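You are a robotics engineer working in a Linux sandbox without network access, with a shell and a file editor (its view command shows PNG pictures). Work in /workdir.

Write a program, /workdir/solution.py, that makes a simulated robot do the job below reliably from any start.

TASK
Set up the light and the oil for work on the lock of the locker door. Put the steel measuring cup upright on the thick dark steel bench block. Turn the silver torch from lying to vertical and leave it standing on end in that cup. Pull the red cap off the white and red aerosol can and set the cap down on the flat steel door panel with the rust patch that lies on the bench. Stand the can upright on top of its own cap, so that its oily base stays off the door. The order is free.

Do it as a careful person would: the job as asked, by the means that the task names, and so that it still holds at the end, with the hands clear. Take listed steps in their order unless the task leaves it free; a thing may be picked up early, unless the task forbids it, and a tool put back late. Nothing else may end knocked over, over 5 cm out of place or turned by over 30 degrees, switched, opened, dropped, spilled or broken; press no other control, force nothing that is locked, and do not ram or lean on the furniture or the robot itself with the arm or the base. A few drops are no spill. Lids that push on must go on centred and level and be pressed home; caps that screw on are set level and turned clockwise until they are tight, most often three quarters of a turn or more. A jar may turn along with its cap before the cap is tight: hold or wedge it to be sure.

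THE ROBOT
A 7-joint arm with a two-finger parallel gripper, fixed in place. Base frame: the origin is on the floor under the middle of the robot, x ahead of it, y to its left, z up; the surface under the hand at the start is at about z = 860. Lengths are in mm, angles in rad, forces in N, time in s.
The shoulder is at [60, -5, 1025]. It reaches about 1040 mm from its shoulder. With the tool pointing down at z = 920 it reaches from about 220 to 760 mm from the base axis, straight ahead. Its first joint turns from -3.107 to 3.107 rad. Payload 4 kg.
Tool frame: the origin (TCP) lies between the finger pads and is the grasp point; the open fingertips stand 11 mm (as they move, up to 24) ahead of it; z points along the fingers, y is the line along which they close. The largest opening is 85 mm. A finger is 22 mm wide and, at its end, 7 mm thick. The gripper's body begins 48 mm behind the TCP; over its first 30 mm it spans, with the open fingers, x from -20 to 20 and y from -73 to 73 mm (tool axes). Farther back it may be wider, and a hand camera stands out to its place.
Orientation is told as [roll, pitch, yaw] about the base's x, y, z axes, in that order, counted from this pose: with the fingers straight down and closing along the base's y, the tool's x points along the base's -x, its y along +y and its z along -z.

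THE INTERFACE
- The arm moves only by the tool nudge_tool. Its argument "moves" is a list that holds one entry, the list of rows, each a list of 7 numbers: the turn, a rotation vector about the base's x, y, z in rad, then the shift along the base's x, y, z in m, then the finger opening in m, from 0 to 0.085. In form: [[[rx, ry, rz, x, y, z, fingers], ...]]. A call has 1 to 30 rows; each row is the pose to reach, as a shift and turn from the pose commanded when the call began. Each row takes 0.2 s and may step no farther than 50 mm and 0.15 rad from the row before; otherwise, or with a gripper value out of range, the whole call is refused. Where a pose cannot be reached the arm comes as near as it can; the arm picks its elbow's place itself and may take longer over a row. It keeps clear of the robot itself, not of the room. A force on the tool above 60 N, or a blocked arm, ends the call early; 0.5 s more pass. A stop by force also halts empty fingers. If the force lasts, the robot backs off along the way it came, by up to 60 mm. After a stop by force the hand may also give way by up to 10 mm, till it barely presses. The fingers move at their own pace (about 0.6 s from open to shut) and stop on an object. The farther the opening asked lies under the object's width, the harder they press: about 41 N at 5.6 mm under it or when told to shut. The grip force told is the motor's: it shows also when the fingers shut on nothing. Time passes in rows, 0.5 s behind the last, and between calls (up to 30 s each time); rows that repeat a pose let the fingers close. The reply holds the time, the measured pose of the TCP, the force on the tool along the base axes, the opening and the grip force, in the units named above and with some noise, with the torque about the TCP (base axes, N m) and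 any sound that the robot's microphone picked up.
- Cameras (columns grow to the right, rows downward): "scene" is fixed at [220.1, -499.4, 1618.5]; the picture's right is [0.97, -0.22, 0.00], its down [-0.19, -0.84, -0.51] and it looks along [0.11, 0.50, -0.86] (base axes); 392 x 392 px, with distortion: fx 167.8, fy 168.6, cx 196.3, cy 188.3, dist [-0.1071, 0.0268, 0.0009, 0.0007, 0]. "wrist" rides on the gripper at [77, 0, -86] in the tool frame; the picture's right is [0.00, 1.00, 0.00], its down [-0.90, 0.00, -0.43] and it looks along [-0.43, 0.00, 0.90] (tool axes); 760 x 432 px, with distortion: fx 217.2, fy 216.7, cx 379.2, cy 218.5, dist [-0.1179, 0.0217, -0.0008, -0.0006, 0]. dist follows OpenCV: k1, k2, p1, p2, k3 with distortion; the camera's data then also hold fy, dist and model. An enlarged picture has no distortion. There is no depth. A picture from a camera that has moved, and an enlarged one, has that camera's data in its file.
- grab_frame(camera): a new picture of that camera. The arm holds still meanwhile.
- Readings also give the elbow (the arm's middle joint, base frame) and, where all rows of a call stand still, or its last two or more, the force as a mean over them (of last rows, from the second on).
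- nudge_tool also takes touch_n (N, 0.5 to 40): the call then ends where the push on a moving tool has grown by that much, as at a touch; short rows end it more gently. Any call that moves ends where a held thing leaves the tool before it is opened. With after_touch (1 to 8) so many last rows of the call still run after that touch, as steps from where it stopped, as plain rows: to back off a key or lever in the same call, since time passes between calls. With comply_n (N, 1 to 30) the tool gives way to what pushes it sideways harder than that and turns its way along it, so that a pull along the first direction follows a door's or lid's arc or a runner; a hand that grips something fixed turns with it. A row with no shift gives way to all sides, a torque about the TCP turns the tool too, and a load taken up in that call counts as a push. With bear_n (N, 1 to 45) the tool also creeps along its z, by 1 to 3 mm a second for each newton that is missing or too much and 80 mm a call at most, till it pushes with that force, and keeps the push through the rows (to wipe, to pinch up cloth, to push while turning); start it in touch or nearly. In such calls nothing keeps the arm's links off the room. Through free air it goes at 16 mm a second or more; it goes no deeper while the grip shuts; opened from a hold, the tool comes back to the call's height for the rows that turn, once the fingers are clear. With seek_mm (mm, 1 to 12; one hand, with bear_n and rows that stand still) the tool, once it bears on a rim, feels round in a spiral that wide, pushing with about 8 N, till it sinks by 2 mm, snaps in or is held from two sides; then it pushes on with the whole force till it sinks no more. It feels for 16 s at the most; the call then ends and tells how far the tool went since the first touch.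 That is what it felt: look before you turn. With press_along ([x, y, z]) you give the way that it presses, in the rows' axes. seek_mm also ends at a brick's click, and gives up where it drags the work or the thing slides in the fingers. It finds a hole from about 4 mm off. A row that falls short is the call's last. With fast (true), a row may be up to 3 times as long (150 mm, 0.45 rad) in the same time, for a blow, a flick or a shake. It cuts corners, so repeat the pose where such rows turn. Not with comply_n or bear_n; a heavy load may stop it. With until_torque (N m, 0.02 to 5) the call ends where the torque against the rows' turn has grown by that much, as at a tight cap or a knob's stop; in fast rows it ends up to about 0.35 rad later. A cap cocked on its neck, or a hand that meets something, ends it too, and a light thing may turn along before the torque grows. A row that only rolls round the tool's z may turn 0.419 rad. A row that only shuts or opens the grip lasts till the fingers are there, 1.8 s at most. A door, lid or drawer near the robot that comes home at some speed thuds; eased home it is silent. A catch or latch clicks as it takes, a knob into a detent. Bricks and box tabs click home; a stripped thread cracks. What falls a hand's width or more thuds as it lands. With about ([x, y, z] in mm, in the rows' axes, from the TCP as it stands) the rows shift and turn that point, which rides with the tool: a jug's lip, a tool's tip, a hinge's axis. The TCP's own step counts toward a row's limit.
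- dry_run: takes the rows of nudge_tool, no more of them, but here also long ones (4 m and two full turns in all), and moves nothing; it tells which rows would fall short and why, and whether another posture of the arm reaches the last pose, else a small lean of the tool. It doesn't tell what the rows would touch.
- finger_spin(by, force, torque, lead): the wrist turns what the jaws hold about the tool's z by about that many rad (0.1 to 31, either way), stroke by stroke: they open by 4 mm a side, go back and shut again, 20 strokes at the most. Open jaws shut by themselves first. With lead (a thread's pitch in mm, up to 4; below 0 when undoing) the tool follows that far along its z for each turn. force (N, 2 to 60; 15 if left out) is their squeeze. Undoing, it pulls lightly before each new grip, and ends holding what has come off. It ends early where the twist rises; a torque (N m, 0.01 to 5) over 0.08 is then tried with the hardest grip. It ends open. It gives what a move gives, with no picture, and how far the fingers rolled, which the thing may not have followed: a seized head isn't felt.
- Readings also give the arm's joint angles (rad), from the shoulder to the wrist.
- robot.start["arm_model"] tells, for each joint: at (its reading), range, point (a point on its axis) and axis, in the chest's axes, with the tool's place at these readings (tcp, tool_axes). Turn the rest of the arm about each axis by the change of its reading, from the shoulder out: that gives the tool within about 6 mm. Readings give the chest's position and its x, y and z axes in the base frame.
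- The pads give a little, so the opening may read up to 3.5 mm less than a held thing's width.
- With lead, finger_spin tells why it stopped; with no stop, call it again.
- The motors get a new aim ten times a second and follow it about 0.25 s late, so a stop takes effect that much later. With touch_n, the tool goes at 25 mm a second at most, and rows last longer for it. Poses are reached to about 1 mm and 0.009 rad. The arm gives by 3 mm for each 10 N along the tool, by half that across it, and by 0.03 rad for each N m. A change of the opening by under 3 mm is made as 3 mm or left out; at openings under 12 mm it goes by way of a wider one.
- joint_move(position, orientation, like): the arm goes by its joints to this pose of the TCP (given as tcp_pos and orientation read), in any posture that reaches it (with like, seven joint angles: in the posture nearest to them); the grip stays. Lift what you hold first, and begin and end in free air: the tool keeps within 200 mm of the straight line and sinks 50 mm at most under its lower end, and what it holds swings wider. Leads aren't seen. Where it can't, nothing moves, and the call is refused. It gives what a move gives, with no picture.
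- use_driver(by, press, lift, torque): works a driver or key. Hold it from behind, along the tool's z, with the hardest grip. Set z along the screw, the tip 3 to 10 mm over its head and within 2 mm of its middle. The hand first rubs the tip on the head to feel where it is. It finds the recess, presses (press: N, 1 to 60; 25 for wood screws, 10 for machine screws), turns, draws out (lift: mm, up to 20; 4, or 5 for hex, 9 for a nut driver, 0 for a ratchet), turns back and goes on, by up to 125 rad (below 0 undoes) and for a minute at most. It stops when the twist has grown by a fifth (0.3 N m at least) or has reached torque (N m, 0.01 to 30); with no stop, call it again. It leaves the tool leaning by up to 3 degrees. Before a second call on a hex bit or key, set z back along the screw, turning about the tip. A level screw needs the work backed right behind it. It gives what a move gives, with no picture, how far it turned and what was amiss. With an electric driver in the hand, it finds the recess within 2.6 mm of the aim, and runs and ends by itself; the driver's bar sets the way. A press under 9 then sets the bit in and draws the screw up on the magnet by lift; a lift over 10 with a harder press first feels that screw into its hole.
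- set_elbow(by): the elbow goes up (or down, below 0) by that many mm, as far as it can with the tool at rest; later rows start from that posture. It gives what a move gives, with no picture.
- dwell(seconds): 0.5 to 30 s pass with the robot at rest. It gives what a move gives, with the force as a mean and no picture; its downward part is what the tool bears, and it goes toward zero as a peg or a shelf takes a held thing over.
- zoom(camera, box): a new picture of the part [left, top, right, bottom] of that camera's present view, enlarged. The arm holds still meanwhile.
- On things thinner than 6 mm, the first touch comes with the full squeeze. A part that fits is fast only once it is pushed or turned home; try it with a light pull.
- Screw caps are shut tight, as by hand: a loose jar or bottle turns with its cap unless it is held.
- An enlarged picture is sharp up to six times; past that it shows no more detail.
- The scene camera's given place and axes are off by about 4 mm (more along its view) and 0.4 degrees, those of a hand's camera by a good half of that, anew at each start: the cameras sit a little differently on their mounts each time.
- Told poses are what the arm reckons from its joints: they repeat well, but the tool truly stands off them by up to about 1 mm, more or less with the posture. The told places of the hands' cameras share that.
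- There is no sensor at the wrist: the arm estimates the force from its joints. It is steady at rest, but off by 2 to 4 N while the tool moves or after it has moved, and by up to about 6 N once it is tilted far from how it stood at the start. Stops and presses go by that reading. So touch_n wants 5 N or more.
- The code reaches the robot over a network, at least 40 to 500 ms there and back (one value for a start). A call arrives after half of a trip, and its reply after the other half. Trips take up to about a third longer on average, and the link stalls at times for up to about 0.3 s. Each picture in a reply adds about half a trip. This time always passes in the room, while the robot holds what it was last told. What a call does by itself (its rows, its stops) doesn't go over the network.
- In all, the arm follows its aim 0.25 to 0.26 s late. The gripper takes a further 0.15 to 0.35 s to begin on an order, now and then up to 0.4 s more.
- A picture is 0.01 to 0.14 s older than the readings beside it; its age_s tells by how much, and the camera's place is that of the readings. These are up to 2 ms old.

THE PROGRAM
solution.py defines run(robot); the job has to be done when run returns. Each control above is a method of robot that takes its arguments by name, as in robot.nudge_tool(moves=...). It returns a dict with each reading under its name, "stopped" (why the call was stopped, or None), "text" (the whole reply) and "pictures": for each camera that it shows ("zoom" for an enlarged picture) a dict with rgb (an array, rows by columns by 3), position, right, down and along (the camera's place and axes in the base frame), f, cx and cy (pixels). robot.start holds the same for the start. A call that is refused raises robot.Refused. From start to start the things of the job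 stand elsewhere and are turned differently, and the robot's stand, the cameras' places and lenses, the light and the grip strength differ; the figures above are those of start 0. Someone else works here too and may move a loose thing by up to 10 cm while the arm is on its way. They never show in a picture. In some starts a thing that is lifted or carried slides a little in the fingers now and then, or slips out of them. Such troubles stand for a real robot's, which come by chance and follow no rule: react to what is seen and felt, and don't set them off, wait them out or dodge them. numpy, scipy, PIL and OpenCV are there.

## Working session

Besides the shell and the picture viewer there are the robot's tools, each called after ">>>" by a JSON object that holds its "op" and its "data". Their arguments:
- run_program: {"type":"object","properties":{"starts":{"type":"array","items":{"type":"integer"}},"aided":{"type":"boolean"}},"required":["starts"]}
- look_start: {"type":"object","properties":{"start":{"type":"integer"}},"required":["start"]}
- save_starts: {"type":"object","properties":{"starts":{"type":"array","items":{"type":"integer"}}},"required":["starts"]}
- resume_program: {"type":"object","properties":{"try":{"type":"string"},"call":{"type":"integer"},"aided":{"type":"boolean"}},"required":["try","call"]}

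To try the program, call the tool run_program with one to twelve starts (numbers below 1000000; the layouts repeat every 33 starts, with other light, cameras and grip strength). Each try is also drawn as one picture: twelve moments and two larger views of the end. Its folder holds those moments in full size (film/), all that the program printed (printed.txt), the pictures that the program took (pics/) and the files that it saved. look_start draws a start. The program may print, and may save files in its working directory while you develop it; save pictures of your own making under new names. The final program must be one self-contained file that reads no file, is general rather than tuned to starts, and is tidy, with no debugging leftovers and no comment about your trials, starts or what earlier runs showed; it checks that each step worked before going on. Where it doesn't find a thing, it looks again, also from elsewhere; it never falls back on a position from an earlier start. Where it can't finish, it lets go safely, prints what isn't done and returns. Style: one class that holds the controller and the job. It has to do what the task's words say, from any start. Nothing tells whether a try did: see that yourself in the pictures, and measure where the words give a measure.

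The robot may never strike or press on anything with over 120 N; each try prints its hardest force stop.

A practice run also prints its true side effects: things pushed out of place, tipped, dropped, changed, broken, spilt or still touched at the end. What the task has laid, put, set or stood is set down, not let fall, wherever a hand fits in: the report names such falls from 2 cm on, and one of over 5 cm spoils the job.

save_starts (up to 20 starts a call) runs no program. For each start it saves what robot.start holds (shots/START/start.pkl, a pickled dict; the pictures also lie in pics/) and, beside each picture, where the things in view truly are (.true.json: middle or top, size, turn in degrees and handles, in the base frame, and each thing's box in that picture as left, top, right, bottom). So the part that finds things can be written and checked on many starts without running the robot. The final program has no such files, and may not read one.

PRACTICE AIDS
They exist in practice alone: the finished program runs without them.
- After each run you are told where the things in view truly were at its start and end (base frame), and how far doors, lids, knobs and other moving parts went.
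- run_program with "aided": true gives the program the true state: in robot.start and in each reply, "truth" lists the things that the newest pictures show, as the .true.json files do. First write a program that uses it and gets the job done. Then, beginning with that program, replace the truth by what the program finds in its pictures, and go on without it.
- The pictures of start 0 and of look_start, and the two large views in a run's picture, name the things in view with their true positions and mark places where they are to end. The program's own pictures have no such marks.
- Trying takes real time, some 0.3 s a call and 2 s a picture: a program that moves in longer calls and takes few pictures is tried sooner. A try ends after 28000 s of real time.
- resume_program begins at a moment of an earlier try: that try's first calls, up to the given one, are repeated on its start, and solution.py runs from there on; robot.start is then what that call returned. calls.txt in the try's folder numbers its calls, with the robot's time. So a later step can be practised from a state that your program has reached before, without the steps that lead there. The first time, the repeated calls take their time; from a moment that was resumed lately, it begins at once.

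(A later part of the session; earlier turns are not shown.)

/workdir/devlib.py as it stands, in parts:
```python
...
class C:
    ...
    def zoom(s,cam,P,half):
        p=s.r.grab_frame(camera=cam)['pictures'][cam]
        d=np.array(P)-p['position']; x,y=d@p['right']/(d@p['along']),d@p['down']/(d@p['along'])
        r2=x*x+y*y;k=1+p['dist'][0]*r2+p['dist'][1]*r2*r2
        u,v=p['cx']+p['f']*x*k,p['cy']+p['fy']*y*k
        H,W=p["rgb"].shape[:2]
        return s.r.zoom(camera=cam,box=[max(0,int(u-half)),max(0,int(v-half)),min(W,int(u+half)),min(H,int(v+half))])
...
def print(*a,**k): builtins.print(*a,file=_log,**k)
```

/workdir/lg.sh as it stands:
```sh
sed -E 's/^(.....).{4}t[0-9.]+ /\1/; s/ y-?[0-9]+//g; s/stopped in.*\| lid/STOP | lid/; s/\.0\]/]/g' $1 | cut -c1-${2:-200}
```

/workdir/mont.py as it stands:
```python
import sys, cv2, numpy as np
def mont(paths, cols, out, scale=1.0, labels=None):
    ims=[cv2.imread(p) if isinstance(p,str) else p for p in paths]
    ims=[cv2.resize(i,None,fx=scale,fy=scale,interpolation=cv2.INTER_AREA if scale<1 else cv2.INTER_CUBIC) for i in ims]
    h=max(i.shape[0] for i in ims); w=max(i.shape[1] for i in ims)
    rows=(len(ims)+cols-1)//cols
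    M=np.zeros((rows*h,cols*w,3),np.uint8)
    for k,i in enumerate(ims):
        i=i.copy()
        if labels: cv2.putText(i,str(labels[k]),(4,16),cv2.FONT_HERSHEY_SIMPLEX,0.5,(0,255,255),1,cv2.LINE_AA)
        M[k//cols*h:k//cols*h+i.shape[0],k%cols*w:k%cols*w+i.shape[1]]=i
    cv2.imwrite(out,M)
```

>>> {"op": "run_program", "data": {"starts": [4], "aided": true}}

```text
start 4: the program ran to its end; ended at 24 s after 14 calls; force stops 0; side effects: none; picture: runs/013_start4/film.png
truly, at the start (base frame, mm): measuring cup middle [499.0, 121.0, 886.0], turned 43.0 degrees; steel bench block middle [183.0, 554.0, 885.0], turned 148.0 degrees; torch middle [631.0, -32.0, 882.0], turned 65.0 degrees; penetrating oil can middle [411.0, 212.0, 941.0], turned 173.0 degrees; locker box door panel middle [501.0, 539.0, 870.0], turned -47.0 degrees; lid middle [411.0, 212.0, 1013.0], turned 173.0 degrees
truly, at the end (base frame, mm): measuring cup middle [499.0, 121.0, 886.0], turned 43.0 degrees; steel bench block middle [183.0, 554.0, 885.0], turned 148.0 degrees; torch middle [631.0, -32.0, 882.0], turned 65.0 degrees; penetrating oil can middle [411.0, 212.0, 941.0], turned 173.0 degrees; locker box door panel middle [501.0, 539.0, 870.0], turned -47.0 degrees; lid middle [411.0, 212.0, 1013.0], turned 173.0 degrees
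truly, parts that move: middle bench drawer slides from 0 (shut) to 320 (open) mm: 0 at the start, 0 to 0 on the way, 0 at the end
```

```bash
cd /workdir; ./lg.sh runs/013_start4/log.txt 250 | tail -6; python3 -c "
from mont import *
import glob
L=sorted(glob.glob(f'runs/013_start4/pics/*zoom.png')); W=sorted(glob.glob(f'runs/013_start4/pics/*wrist.png'))
mont(L[:2]+W[-2:],2,'v/d.png',1)
"
```

```text
move [467.5, 91.6, 888.9] [-0.003, 0.0, -2.915] F [1.3, 0.0, 0.7] M [0.06, 0.05, 0.05] w 0.0 29.5 stopped in row 11: the force on the tool changed by as much as was asked; the commanded pose now lies on the row's line, as far along as the tool got st
move [466.7, 91.2, 1150.4] [-0.002, -0.002, -2.915] F [1.1, 0.2, 0] M [0.06, 0.0, -0.09] w 85.1 0.0 
move [399.7, 100.3, 1298.9] [-3.107, 1.437, 0.939] F [2.5, -0.6, -0.2] M [-0.09, -0.04, 0.35] w 85.1 0.0 
[0.892, -0.59, 1.082, 2.342, -1.534, 0.925, 2.206]
move [329.6, 199.7, 1350.2] [-3.133, 1.244, 1.904] F [1.5, 0.4, -2.2] M [0.43, -0.02, 0.19] w 85.1 0.0 
[1.963, -0.785, 1.58, 1.934, -1.157, 1.36, 1.925]
```

View /workdir/v/d.png

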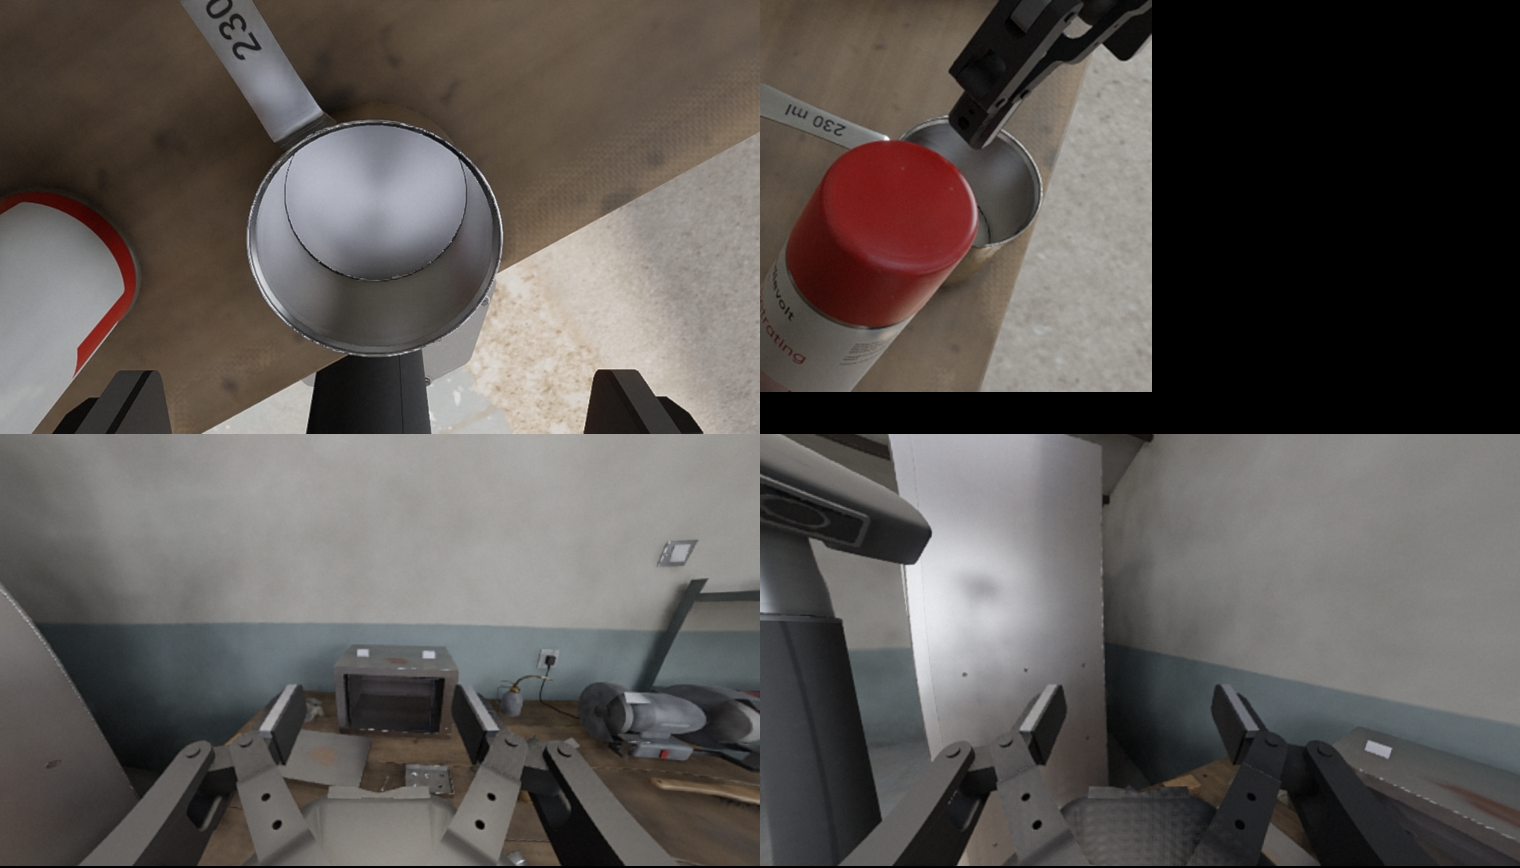

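```bash
cd /workdir && ls && cat devlib.py && cat tab.py mont.py && cat solution.py | head -80 && python tab.py | head -40
```

```text
__pycache__
devlib.py
lg.sh
mont.py
pics
prysum.py
runs
shots
solution.py
start0
tab.py
v
wsum.py
import numpy as np, time, os, pickle
from scipy.spatial.transform import Rotation as Rot
R0=np.diag([-1.,1,-1])
def Rof(r): return Rot.from_euler('xyz',r['orientation']).as_matrix()@R0
def rpy(R): return [float(a) for a in Rot.from_matrix(R@R0).as_euler('xyz')]
def tool(yaw,tilt=0):
    return Rot.from_euler('z',yaw).as_matrix()@Rot.from_euler('y',-tilt).as_matrix()@R0
def rv(v): return Rot.from_rotvec(v).as_matrix()
class C:
    def __init__(s,robot):
        s.r=robot; s.last=robot.start; s.w=robot.start['width'] if robot.start['grasp_force']<5 else 0
        s.w=min(s.w,85)
        s.watch=['lid','penetrating oil can']
    def T(s): return {t['name']:t for t in s.last['truth']}
    def show(s,tag=''):
        r=s.last; T=s.T() if 'truth' in r else {}
        print('%-8s t%.1f'%(tag,r['time']),r['tcp_pos'],r['orientation'],'F',r['wrist_force'],'M',r['ft_torque'],'w',r['width'],r['grasp_force'],r['stopped'] or '',
          *['| %s %s y%d t%d'%(n[:3],[int(a) for a in T[n]['centre']],T[n]['yaw'],T[n]['tilt']) for n in s.watch if n in T],
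          *[l for l in r['text'].split('\n') if l.split(':')[0] not in('time','tcp_pos','orientation','wrist_force','ft_torque','width','grasp_force','joint angles','elbow','chest position','chest axes','mean force',"joints allow a turn about the tool's z of")])
    def rows(s,rows,tag='rows',**k):
        s.last=s.r.nudge_tool(moves=[[[float(x) for x in r] for r in rows]],**k); s.show(tag); return s.last
    def move(s,p,R=None,w=None,step=40,astep=0.13,tag='move',**k):
        p0=np.array(s.last['tcp_pos']); Ra=Rof(s.last)
        if R is None: R=Ra
        if w is not None: s.w=w
        v=Rot.from_matrix(R@Ra.T).as_rotvec(); d=np.array(p)-p0
        n=int(max(1,np.ceil(np.linalg.norm(d)/step),np.ceil(np.linalg.norm(v)/astep)))
        return s.rows([[*(v*i/n),*(d*i/n/1000),s.w/1000] for i in range(1,n+1)],tag,**k)
    def grip(s,w):
        s.w=w; return s.rows([[0,0,0,0,0,0,w/1000]]*2,'grip')
    def dwell(s,t):
        s.last=s.r.dwell(seconds=t); s.show('dwell'); return s.last
    def jm(s,p,R,like=None):
        k={} if like is None else {'like':[float(a) for a in like]}
        s.last=s.r.joint_move(position=[float(a) for a in p],orientation=rpy(R),**k); s.show('jm'); print(s.last['joint angles']); return s.last
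    def zoom(s,cam,P,half):
        p=s.r.grab_frame(camera=cam)['pictures'][cam]
        d=np.array(P)-p['position']; x,y=d@p['right']/(d@p['along']),d@p['down']/(d@p['along'])
        r2=x*x+y*y;k=1+p['dist'][0]*r2+p['dist'][1]*r2*r2
        u,v=p['cx']+p['f']*x*k,p['cy']+p['fy']*y*k
        H,W=p["rgb"].shape[:2]
        return s.r.zoom(camera=cam,box=[max(0,int(u-half)),max(0,int(v-half)),min(W,int(u+half)),min(H,int(v+half))])
import builtins
_log=open('log.txt','a',buffering=1)
def print(*a,**k): builtins.print(*a,file=_log,**k)
import pickle, json, glob, os
import numpy as np
for s in sorted(int(os.path.basename(p)) for p in glob.glob('shots/*')):
    d=pickle.load(open(f'shots/{s}/start.pkl','rb'))
    T={}
    for c in ('scene','wrist'):
        for t in json.load(open(f'shots/{s}/pics/000_{c}.true.json'))['things']:
            T.setdefault(t['name'],t).setdefault('cams',[]).append(c[0])
    p=d['pictures']
    print(s,'tcp',d['tcp_pos'],d['orientation'],'chest',d['chest position'],'scene',p['scene']['position'],p['scene']['f'],p['scene']['rgb'].shape,'wf',p['wrist']['f'],p['wrist']['rgb'].shape, d['joint angles'])
    for n,t in T.items():
        print('    %-24s'%n,t['centre'],t['size'],t['yaw'],t['tilt'],t['foot_top_z'],t.get('handles',''),''.join(t['cams']))
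import sys, cv2, numpy as np
def mont(paths, cols, out, scale=1.0, labels=None):
    ims=[cv2.imread(p) if isinstance(p,str) else p for p in paths]
    ims=[cv2.resize(i,None,fx=scale,fy=scale,interpolation=cv2.INTER_AREA if scale<1 else cv2.INTER_CUBIC) for i in ims]
    h=max(i.shape[0] for i in ims); w=max(i.shape[1] for i in ims)
    rows=(len(ims)+cols-1)//cols
    M=np.zeros((rows*h,cols*w,3),np.uint8)
    for k,i in enumerate(ims):
        i=i.copy()
        if labels: cv2.putText(i,str(labels[k]),(4,16),cv2.FONT_HERSHEY_SIMPLEX,0.5,(0,255,255),1,cv2.LINE_AA)
        M[k//cols*h:k//cols*h+i.shape[0],k%cols*w:k%cols*w+i.shape[1]]=i
    cv2.imwrite(out,M)
import sys; sys.path.insert(0,'/workdir')
from devlib import *
def run(robot):
    c=C(robot); c.watch=[]
    T=c.T()
    def az(P): return np.arctan2(P[1],P[0]-60)
    P=np.array(T['measuring cup']['centre']); y=np.radians(T['measuring cup']['yaw'])
    P=P-43.5*np.array([np.cos(y),np.sin(y),0])
    a=az(P)
    c.jm([P[0],P[1],1150],tool(a+np.pi),like=[a,0.3,0,1.3,0,1.5,0])
    c.move([P[0],P[1],1000],tool(a+np.pi)); c.zoom('wrist',P,75)
    c.zoom('scene',P,22)
    c.move([P[0],P[1],1000],w=0); c.move([P[0],P[1],905]); c.move([P[0],P[1],875],step=2,touch_n=6)
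    c.move([P[0],P[1],1150],w=85)
    c.move([400,100,1300],tool(0.9+np.pi,-1.7)); print(c.last['joint angles']); robot.grab_frame(camera='wrist')
    c.move([330,200,1350],tool(1.9+np.pi,-1.9)); print(c.last['joint angles']); robot.grab_frame(camera='wrist')
0 tcp [405.4, 154.4, 1236.7] [0.0, 0.0, 0.0] chest [-0.2, -0.1, 1024.8] scene [ 220.1 -499.4 1618.5] 167.8 (392, 392, 3) wf 217.2 (432, 760, 3) [0.052, 0.237, -0.543, 1.004, 0.131, 1.93, 2.606]
    measuring cup            [434.0, -324.0, 886.0] [165.0, 78.0, 52.0] 158.0 0 [860.0, 912.0] [[388.0, -306.0, 910.0]] sw
    steel bench block        [408.0, 73.0, 885.0] [160.0, 110.0, 50.0] 57.0 0 [860.0, 910.0]  sw
    torch                    [359.0, -523.0, 882.0] [167.0, 44.0, 44.0] 73.0 0 [860.0, 904.0] [[353.0, -546.0, 878.0]] sw
    penetrating oil can      [418.0, -86.0, 941.0] [66.0, 66.0, 162.0] -134.0 0 [860.0, 1021.0]  sw
    locker box door panel    [685.0, 76.0, 870.0] [307.0, 20.0, 201.0] -92.0 90 [860.0, 880.0]  sw
    lid                      [418.0, -86.0, 1013.0] [66.0, 66.0, 46.0] -134.0 0 [990.0, 1036.0]  sw
1 tcp [238.9, 290.9, 1236.7] [0.0, 0.0, 0.0] chest [-0.3, 0.1, 1024.7] scene [ 220.4  649.4 1458.5] 164.6 (392, 392, 3) wf 217.2 (432, 760, 3) [1.014, 0.105, 0.0, 1.131, 0.0, 1.904, 2.128]
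    measuring cup            [574.0, 85.0, 886.0] [165.0, 78.0, 52.0] -159.0 0 [860.0, 912.0] [[529.0, 68.0, 910.0]] sw
    steel bench block        [227.0, 537.0, 885.0] [160.0, 110.0, 50.0] -46.0 0 [860.0, 910.0]  sw
    torch                    [751.0, -24.0, 882.0] [167.0, 44.0, 44.0] 126.0 0 [860.0, 904.0] [[765.0, -42.0, 878.0]] sw
    penetrating oil can      [504.0, 237.0, 941.0] [66.0, 66.0, 162.0] 72.0 0 [860.0, 1021.0]  sw
    locker box door panel    [501.0, 539.0, 870.0] [307.0, 20.0, 201.0] -47.0 90 [860.0, 880.0]  sw
    lid                      [504.0, 237.0, 1013.0] [66.0, 66.0, 46.0] 72.0 0 [990.0, 1036.0]  sw
2 tcp [290.5, 238.5, 1236.6] [0.0, -0.001, 0.002] chest [-0.1, 0.1, 1025.1] scene [ 220.2  499.7 1618.3] 192.4 (392, 392, 3) wf 217.2 (432, 760, 3) [0.901, 0.079, 0.113, 1.162, -0.007, 1.899, 2.353]
    measuring cup            [511.0, 148.0, 886.0] [165.0, 78.0, 52.0] -65.0 0 [860.0, 912.0] [[531.0, 104.0, 910.0]] sw
    steel bench block        [124.0, 544.0, 885.0] [160.0, 110.0, 50.0] -118.0 0 [860.0, 910.0]  sw
    torch                    [794.0, -176.0, 882.0] [167.0, 44.0, 44.0] 44.0 0 [860.0, 904.0] [[778.0, -193.0, 878.0]] sw
    penetrating oil can      [409.0, 253.0, 941.0] [66.0, 66.0, 162.0] -62.0 0 [860.0, 1021.0]  sw
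    locker box door panel    [466.0, 574.0, 870.0] [307.0, 20.0, 201.0] -47.0 90 [860.0, 880.0]  sw
    lid                      [409.0, 253.0, 1013.0] [66.0, 66.0, 46.0] -62.0 0 [990.0, 1036.0]  sw
3 tcp [348.1, -143.1, 1237.3] [0.0, -0.004, 0.002] chest [-0.1, -0.2, 1024.9] scene [ 220.3  649.3 1618.5] 177.2 (392, 392, 3) wf 217.2 (432, 760, 3) [-0.093, 0.047, 0.408, 1.197, -0.023, 1.897, -2.646]
    measuring cup            [524.0, 108.0, 886.0] [165.0, 78.0, 52.0] -147.0 0 [860.0, 912.0] [[483.0, 81.0, 910.0]] sw
    steel bench block        [153.0, 464.0, 885.0] [160.0, 110.0, 50.0] 42.0 0 [860.0, 910.0]  sw
    torch                    [649.0, -89.0, 882.0] [167.0, 44.0, 44.0] 99.0 0 [860.0, 904.0] [[653.0, -112.0, 878.0]] sw
    penetrating oil can      [438.0, 223.0, 941.0] [66.0, 66.0, 162.0] 25.0 0 [860.0, 1021.0]  sw
    locker box door panel    [501.0, 539.0, 870.0] [307.0, 20.0, 201.0] -47.0 90 [860.0, 880.0]  sw
    lid                      [438.0, 223.0, 1013.0] [66.0, 66.0, 46.0] 25.0 0 [990.0, 1036.0]  sw
4 tcp [370.0, -66.2, 1237.3] [0.002, -0.002, 0.002] chest [0.2, -0.2, 1024.8] scene [ 220.4  499.9 1458.3] 152.7 (392, 392, 3) wf 217.2 (432, 760, 3) [0.281, 0.035, 0.532, 1.211, -0.021, 1.899, -2.896]
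    measuring cup            [499.0, 121.0, 886.0] [165.0, 78.0, 52.0] 43.0 0 [860.0, 912.0] [[534.0, 154.0, 910.0]] sw
    steel bench block        [183.0, 554.0, 885.0] [160.0, 110.0, 50.0] 148.0 0 [860.0, 910.0]  sw
    torch                    [631.0, -32.0, 882.0] [167.0, 44.0, 44.0] 65.0 0 [860.0, 904.0] [[622.0, -53.0, 878.0]] sw
    penetrating oil can      [411.0, 212.0, 941.0] [66.0, 66.0, 162.0] 173.0 0 [860.0, 1021.0]  sw
    locker box door panel    [501.0, 539.0, 870.0] [307.0, 20.0, 201.0] -47.0 90 [860.0, 880.0]  sw
    lid                      [411.0, 212.0, 1013.0] [66.0, 66.0, 46.0] 173.0 0 [990.0, 1036.0]  sw
5 tcp [358.6, -114.1, 1236.7] [0.001, 0.0, 0.0] chest [-0.0, -0.1, 1024.8] scene [  50.4  649.4 1618.5] 206.1 (392, 392, 3) wf 217.2 (432, 760, 3) [0.131, 0.044, 0.543, 1.206, -0.024, 1.899, -2.737]
    measuring cup            [499.0, 105.0, 886.0] [165.0, 78.0, 52.0] -102.0 0 [860.0, 912.0] [[489.0, 57.0, 910.0]] sw
    steel bench block        [172.0, 493.0, 885.0] [160.0, 110.0, 50.0] -104.0 0 [860.0, 910.0]  sw
    torch                    [784.0, -166.0, 882.0] [167.0, 44.0, 44.0] -58.0 0 [860.0, 904.0] [[771.0, -147.0, 878.0]] sw
    penetrating oil can      [416.0, 216.0, 941.0] [66.0, 66.0, 162.0] 3.0 0 [860.0, 1021.0]  swTraceback (most recent call last):
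  File "/workdir/tab.py", line 12, in <module>
    print('    %-24s'%n,t['centre'],t['size'],t['yaw'],t['tilt'],t['foot_top_z'],t.get('handles',''),''.join(t['cams']))
    ~~~~~^^^^^^^^^^^^^^^^^^^^^^^^^^^^^^^^^^^^^^^^^^^^^^^^^^^^^^^^^^^^^^^^^^^^^^^^^^^^^^^^^^^^^^^^^^^^^^^^^^^^^^^^^^^^^^^
BrokenPipeError: [Errno 32] Broken pipe
```

```bash
cd /workdir && python - <<'E'
import pickle, json, numpy as np
for s in range(33):
    T={}
    for c in ('scene','wrist'):
        for t in json.load(open(f'shots/{s}/pics/000_{c}.true.json'))['things']:
            T.setdefault(t['name'],t)
    def f(n):
        if n not in T: return ' '*22
        t=T[n]; c=np.array(t['centre'][:2])
        if n=='measuring cup':
            y=np.radians(t['yaw']); c=c-43.5*np.array([np.cos(y),np.sin(y)])
        d=c-[60,0]; az=np.degrees(np.arctan2(d[1],d[0]))
        return 'r%3d a%4d y%4d |'%(np.hypot(*d),az,(t['yaw']-az+180)%360-180)
    print('%2d'%s,*[n[:4]+' '+f(n) for n in ['steel bench block','penetrating oil can','measuring cup','torch','locker box door panel']])
E
python - <<'E'
import sys; sys.path.insert(0,'/workdir')
from mont import mont
mont([f'/workdir/shots/{s}/pics/000_wrist.png' for s in (0,1,2,3,9,14)],2,'/workdir/v/a.png',1.0,[0,1,2,3,9,14])
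E
```

```text
 0 stee r355 a  11 y  45 | pene r368 a -13 y-120 | meas r536 a -39 y-162 | torc r602 a -60 y 133 | lock r629 a   6 y -98 |
 1 stee r562 a  72 y-118 | pene r503 a  28 y  43 | meas r563 a  10 y-169 | torc r691 a  -1 y 127 | lock r696 a  50 y -97 |
 2 stee r547 a  83 y 158 | pene r431 a  35 y -97 | meas r471 a  23 y -88 | torc r754 a -13 y  57 | lock r703 a  54 y-101 |
 3 stee r473 a  78 y -36 | pene r438 a  30 y  -5 | meas r517 a  14 y-161 | torc r595 a  -8 y 107 | lock r696 a  50 y -97 |
 4 stee r567 a  77 y  70 | pene r410 a  31 y 141 | meas r417 a  12 y  30 | torc r571 a  -3 y  68 | lock r696 a  50 y -97 |
 5 stee r505 a  77 y 178 | pene r416 a  31 y -28 | meas r471 a  18 y-120 | torc r742 a -12 y -45 | lock r646 a  51 y -98 |
 6 stee r513 a  74 y 105 | pene r434 a  53 y  20 | meas r544 a  33 y-161 | torc r647 a  -1 y-141 | lock r762 a  57 y-104 |
 7 stee r453 a  62 y -33 | pene r461 a  36 y -13 | meas r559 a  22 y-152 | torc r705 a  -7 y 132 | lock r752 a  54 y-101 |
 8 stee r613 a  31 y-143 | pene r389 a  -7 y  81 | meas r450 a -31 y  39 | torc r652 a -51 y 165 | lock r728 a   5 y -97 |
 9 stee r394 a  70 y  66 | pene r528 a  42 y  95 | meas r442 a  24 y-141 | torc r624 a   1 y  -2 | lock r703 a  54 y-101 |
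10 stee r444 a  61 y-176 | pene r287 a  41 y -10 | meas r352 a  12 y  44 | torc r474 a   0 y  22 | lock r664 a  59 y-106 |
11 stee r384 a  68 y  66 | pene r413 a  31 y-141 | meas r554 a  23 y-161 | torc r636 a  -3 y  30 | lock r703 a  54 y-101 |
12 stee r529 a  72 y-108 | pene r439 a  45 y  -4 | meas r539 a  18 y 172 | torc r712 a  -8 y-168 | lock r703 a  54 y-101 |
13 stee r571 a  83 y   2 | pene r411 a  39 y -14 | meas r554 a  25 y-115 | torc r630 a  -3 y  56 | lock r703 a  54 y-101 |
14 stee r388 a  57 y 178 | pene r349 a  35 y -58 | meas r544 a  20 y -77 | torc r751 a -10 y 133 | lock r703 a  54 y-101 |
15 stee r393 a  63 y  81 | pene r505 a  39 y  73 | meas r365 a  24 y 104 | torc r683 a  -1 y-137 | lock r713 a  58 y-105 |
16 stee r474 a  72 y-101 | pene r383 a  37 y -37 | meas r454 a  18 y  24 | torc r644 a   3 y -34 | lock r713 a  58 y-105 |
17 stee r445 a  82 y-120 | pene r474 a  50 y 132 | meas r450 a   6 y  70 | torc r713 a -16 y-159 | lock r647 a  51 y -98 |
18 stee r573 a  87 y -37 | pene r589 a  40 y -17 | meas r458 a  32 y 112 | torc r678 a  -5 y -71 | lock r762 a  57 y-104 |
19 stee r390 a  80 y  80 | pene r436 a  46 y 162 | meas r322 a  14 y  46 | torc r638 a -14 y   4 | lock r664 a  59 y-106 |
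20 stee r532 a  87 y -52 | pene r551 a  64 y-150 | meas r373 a  19 y  83 | torc r554 a   6 y -34 | lock r713 a  58 y-105 |
21 stee r465 a  72 y-112 | pene r453 a  20 y -86 | meas r359 a  44 y -89 | torc r497 a   2 y -99 | lock r654 a  55 y-102 |
22 stee r362 a  60 y  51 | pene r442 a  37 y -77 | meas r511 a  13 y-125 | torc r617 a  -5 y -27 | lock r664 a  59 y-106 |
23 stee r519 a  89 y-159 | pene r327 a  49 y  19 | meas r383 a  19 y  10 | torc r516 a  -4 y 120 | lock r664 a  59 y-106 |
24 stee r473 a  76 y-125 | pene r446 a  51 y-157 | meas r433 a  19 y -76 | torc r662 a  -7 y -65 | lock r713 a  58 y-105 |
25 stee r555 a  80 y 156 | pene r564 a  42 y 163 | meas r415 a  22 y  19 | torc r744 a  -7 y-167 | lock r752 a  54 y-101 |
26 stee r293 a -21 y 108 | pene r370 a   9 y -36 | meas r393 a -43 y -27 | torc r664 a -56 y   5 | lock r629 a   6 y -98 |
27 stee r553 a  90 y 103 | pene r523 a  56 y-127 | meas r401 a  33 y 105 | torc r583 a  -1 y  27 | lock r713 a  58 y-105 |
28 stee r421 a  77 y -24 | pene r321 a  26 y  50 | meas r430 a   6 y  55 | torc r701 a -10 y  43 | lock r647 a  51 y -98 |
29 stee r596 a  90 y  45 | pene r498 a  48 y  14 | meas r384 a  25 y  35 | torc r453 a  12 y  41 | lock r713 a  58 y-105 |
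30 stee r497 a  48 y  47 | pene r588 a  25 y-131 | meas r500 a  11 y 122 | torc r663 a   5 y-139 | lock r746 a  50 y -97 |
31 stee r436 a  86 y  15 | pene r316 a  39 y-125 | meas r358 a   6 y 111 | torc r654 a  -2 y 141 | lock r654 a  55 y-102 |
32 stee r551 a  78 y-135 | pene r350 a  44 y  92 | meas r431 a   9 y 109 | torc r568 a   1 y 179 | lock r703 a  54 y-101 |
```

View /workdir/v/a.png

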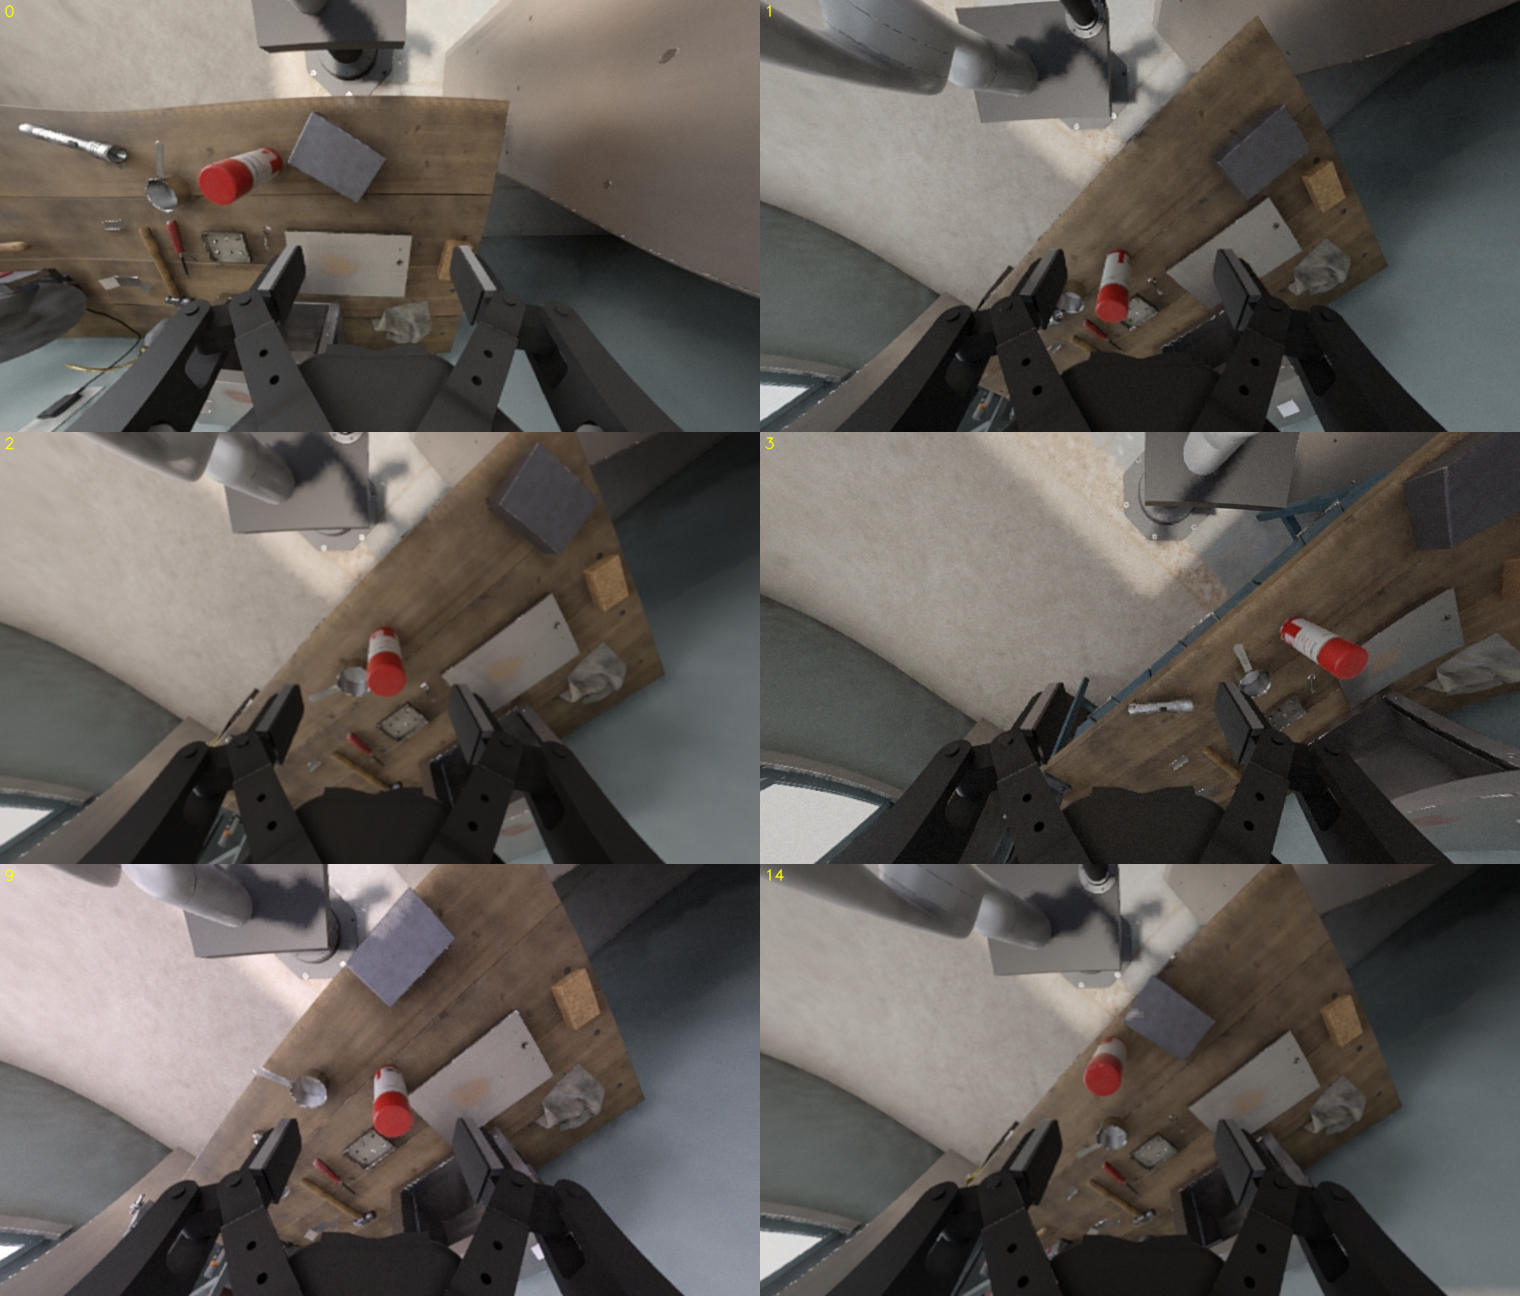

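```bash
cd /workdir && mkdir -p parts && cat > parts/a_head.py <<'E'
"""Sets up the torch and the oil can for work on the locker door.

Lengths are in mm and angles in rad. A pose is a 4 x 4 matrix in the base frame.
"""
import cv2
import numpy as np
from scipy.optimize import least_squares
from scipy.spatial.transform import Rotation

BENCH = 860.0
SHOULDER = np.array([60.0, 0.0, 1025.0])
UPPER_ARM, FOREARM, HAND = 420.8, 314.4, 309.5
JOINT_LOW = np.array([-2.9, -0.6, 0.17, -2.6, 0.25, -2.85])    # without the elbow's swivel
JOINT_HIGH = np.array([2.9, 2.0, 2.45, 2.6, 2.0, 2.85])
OPEN = 85.0
TOUCH = 6.0
CLUTTER = 40.0      # height that small things on the bench may have


def shift(x=0.0, y=0.0, z=0.0):
    pose = np.eye(4)
    pose[:3, 3] = x, y, z
    return pose


def turn(axes, *angles):
    """Pose (or poses) turned about its own axes, one after the other."""
    matrix = Rotation.from_euler(axes, np.stack(np.broadcast_arrays(*angles), -1)).as_matrix()
    pose = np.zeros(matrix.shape[:-2] + (4, 4))
    pose[..., :3, :3] = matrix
    pose[..., 3, 3] = 1.0
    return pose


def facing(heading, tilt=0.0):
    """Tool pointing down, swung by tilt towards heading, with the camera on that side."""
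    return turn("ZYZ", heading, np.pi - tilt, np.pi)


def apply(pose, points):
    return points @ np.swapaxes(pose[..., :3, :3], -1, -2) + pose[..., None, :3, 3]


def around(count):
    return np.arange(count) * 2 * np.pi / count


def azimuth(point):
    return np.arctan2(point[1] - SHOULDER[1], point[0] - SHOULDER[0])


def gap(a, b):
    """Shift and turn between two poses."""
    return (np.linalg.norm(a[:3, 3] - b[:3, 3]),
            Rotation.from_matrix(a[:3, :3] @ b[:3, :3].T).magnitude())


def lathe(*profile):
    """Points of a convex round part, from pairs of height and radius."""
    return np.array([(r * np.cos(a), r * np.sin(a), z) for z, r in profile for a in around(32)])


def box(xs, ys, zs):
    return np.array([(x, y, z) for x in xs for y in ys for z in zs], float)


def joints_of(poses):
    """The six joint angles that reach the poses with the elbow straight up."""
    wrist = poses[..., :3, 3] - HAND * poses[..., :3, 2] - SHOULDER
    cosine = ((wrist ** 2).sum(-1) - UPPER_ARM ** 2 - FOREARM ** 2) / (2 * UPPER_ARM * FOREARM)
    base = np.arctan2(wrist[..., 1], wrist[..., 0])
    elbow = np.arccos(np.clip(cosine, -1, 1))
    shoulder = (np.arctan2(np.hypot(wrist[..., 0], wrist[..., 1]), wrist[..., 2])
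                - np.arctan2(FOREARM * np.sin(elbow), UPPER_ARM + FOREARM * np.cos(elbow)))
    rest = np.swapaxes(turn("ZYZ", base, shoulder + elbow, 0.0), -1, -2) @ poses
    return np.stack([base, shoulder, elbow, -np.arctan2(rest[..., 1, 2], rest[..., 0, 2]),
                     np.arccos(np.clip(rest[..., 2, 2], -1, 1)),
                     -np.arctan2(-rest[..., 2, 1], rest[..., 2, 0])], -1)


def pose_of(joints):
    base, shoulder, elbow, twist, bend, roll = np.moveaxis(joints, -1, 0)
    return (shift(*SHOULDER) @ turn("ZYZ", base, shoulder, 0.0) @ shift(z=UPPER_ARM)
            @ turn("YZY", elbow, 0.0, 0.0) @ shift(z=FOREARM)
            @ turn("ZYZ", -twist, bend, np.pi - roll) @ shift(z=HAND))
E
python - <<'E'
exec(open('/workdir/parts/a_head.py').read())
import pickle
for s in (1,2):
    d=pickle.load(open(f'/workdir/shots/{s}/start.pkl','rb'))
    T=shift(*d['tcp_pos'])@turn('ZYX',*d['orientation'][::-1])@np.diag([-1.,1,-1,1])
    q=joints_of(T); print(q.round(3),d['joint angles']); print(gap(pose_of(q),T))
    print({k:(v if k!='rgb' else v.shape) for k,v in d['pictures']['wrist'].items()})
print(joints_of(shift(500,100,900)@facing(0.22)))
E
python - <<'E'
import sys; sys.path.insert(0,'/workdir')
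from mont import mont
mont([f'/workdir/shots/{s}/pics/000_scene.png' for s in (0,1,3,8,20,26)],3,'/workdir/v/a.png',1.3,[0,1,3,8,20,26])
E
```

```text
[1.019 0.106 1.132 0.    1.904 2.122] [1.014, 0.105, 0.0, 1.131, 0.0, 1.904, 2.128]
(np.float64(6.355287432313019e-14), 2.674571735571711e-16)
{'position': array([ 163.5,  289.1, 1324.7]), 'right': array([9.e-04, 1.e+00, 6.e-04]), 'down': array([ 0.9022, -0.0011,  0.4312]), 'along': array([ 4.312e-01,  2.000e-04, -9.022e-01]), 'f': 217.2, 'cx': 379.2, 'cy': 218.5, 'fy': 216.7, 'dist': array([-0.1179,  0.0217, -0.0008, -0.0006,  0.    ]), 'model': 'radial', 'age_s': 0.092, 'rgb': (432, 760, 3)}
[8.030e-01 8.100e-02 1.161e+00 1.000e-03 1.899e+00 2.341e+00] [0.901, 0.079, 0.113, 1.162, -0.007, 1.899, 2.353]
(np.float64(6.355287432313019e-14), 8.486706328683076e-17)
{'position': array([ 214.8,  237.5, 1324.3]), 'right': array([-1.3e-03,  1.0e+00, -7.0e-04]), 'down': array([0.9016, 0.0015, 0.4326]), 'along': array([ 4.326e-01, -1.000e-04, -9.016e-01]), 'f': 217.2, 'cx': 379.2, 'cy': 218.5, 'fy': 216.7, 'dist': array([-0.1179,  0.0217, -0.0008, -0.0006,  0.    ]), 'model': 'radial', 'age_s': 0.025, 'rgb': (432, 760, 3)}
[ 2.23476601e-01  4.90543113e-01  1.71597657e+00  1.77762789e-17
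  9.35072968e-01 -3.47660114e-03]
```

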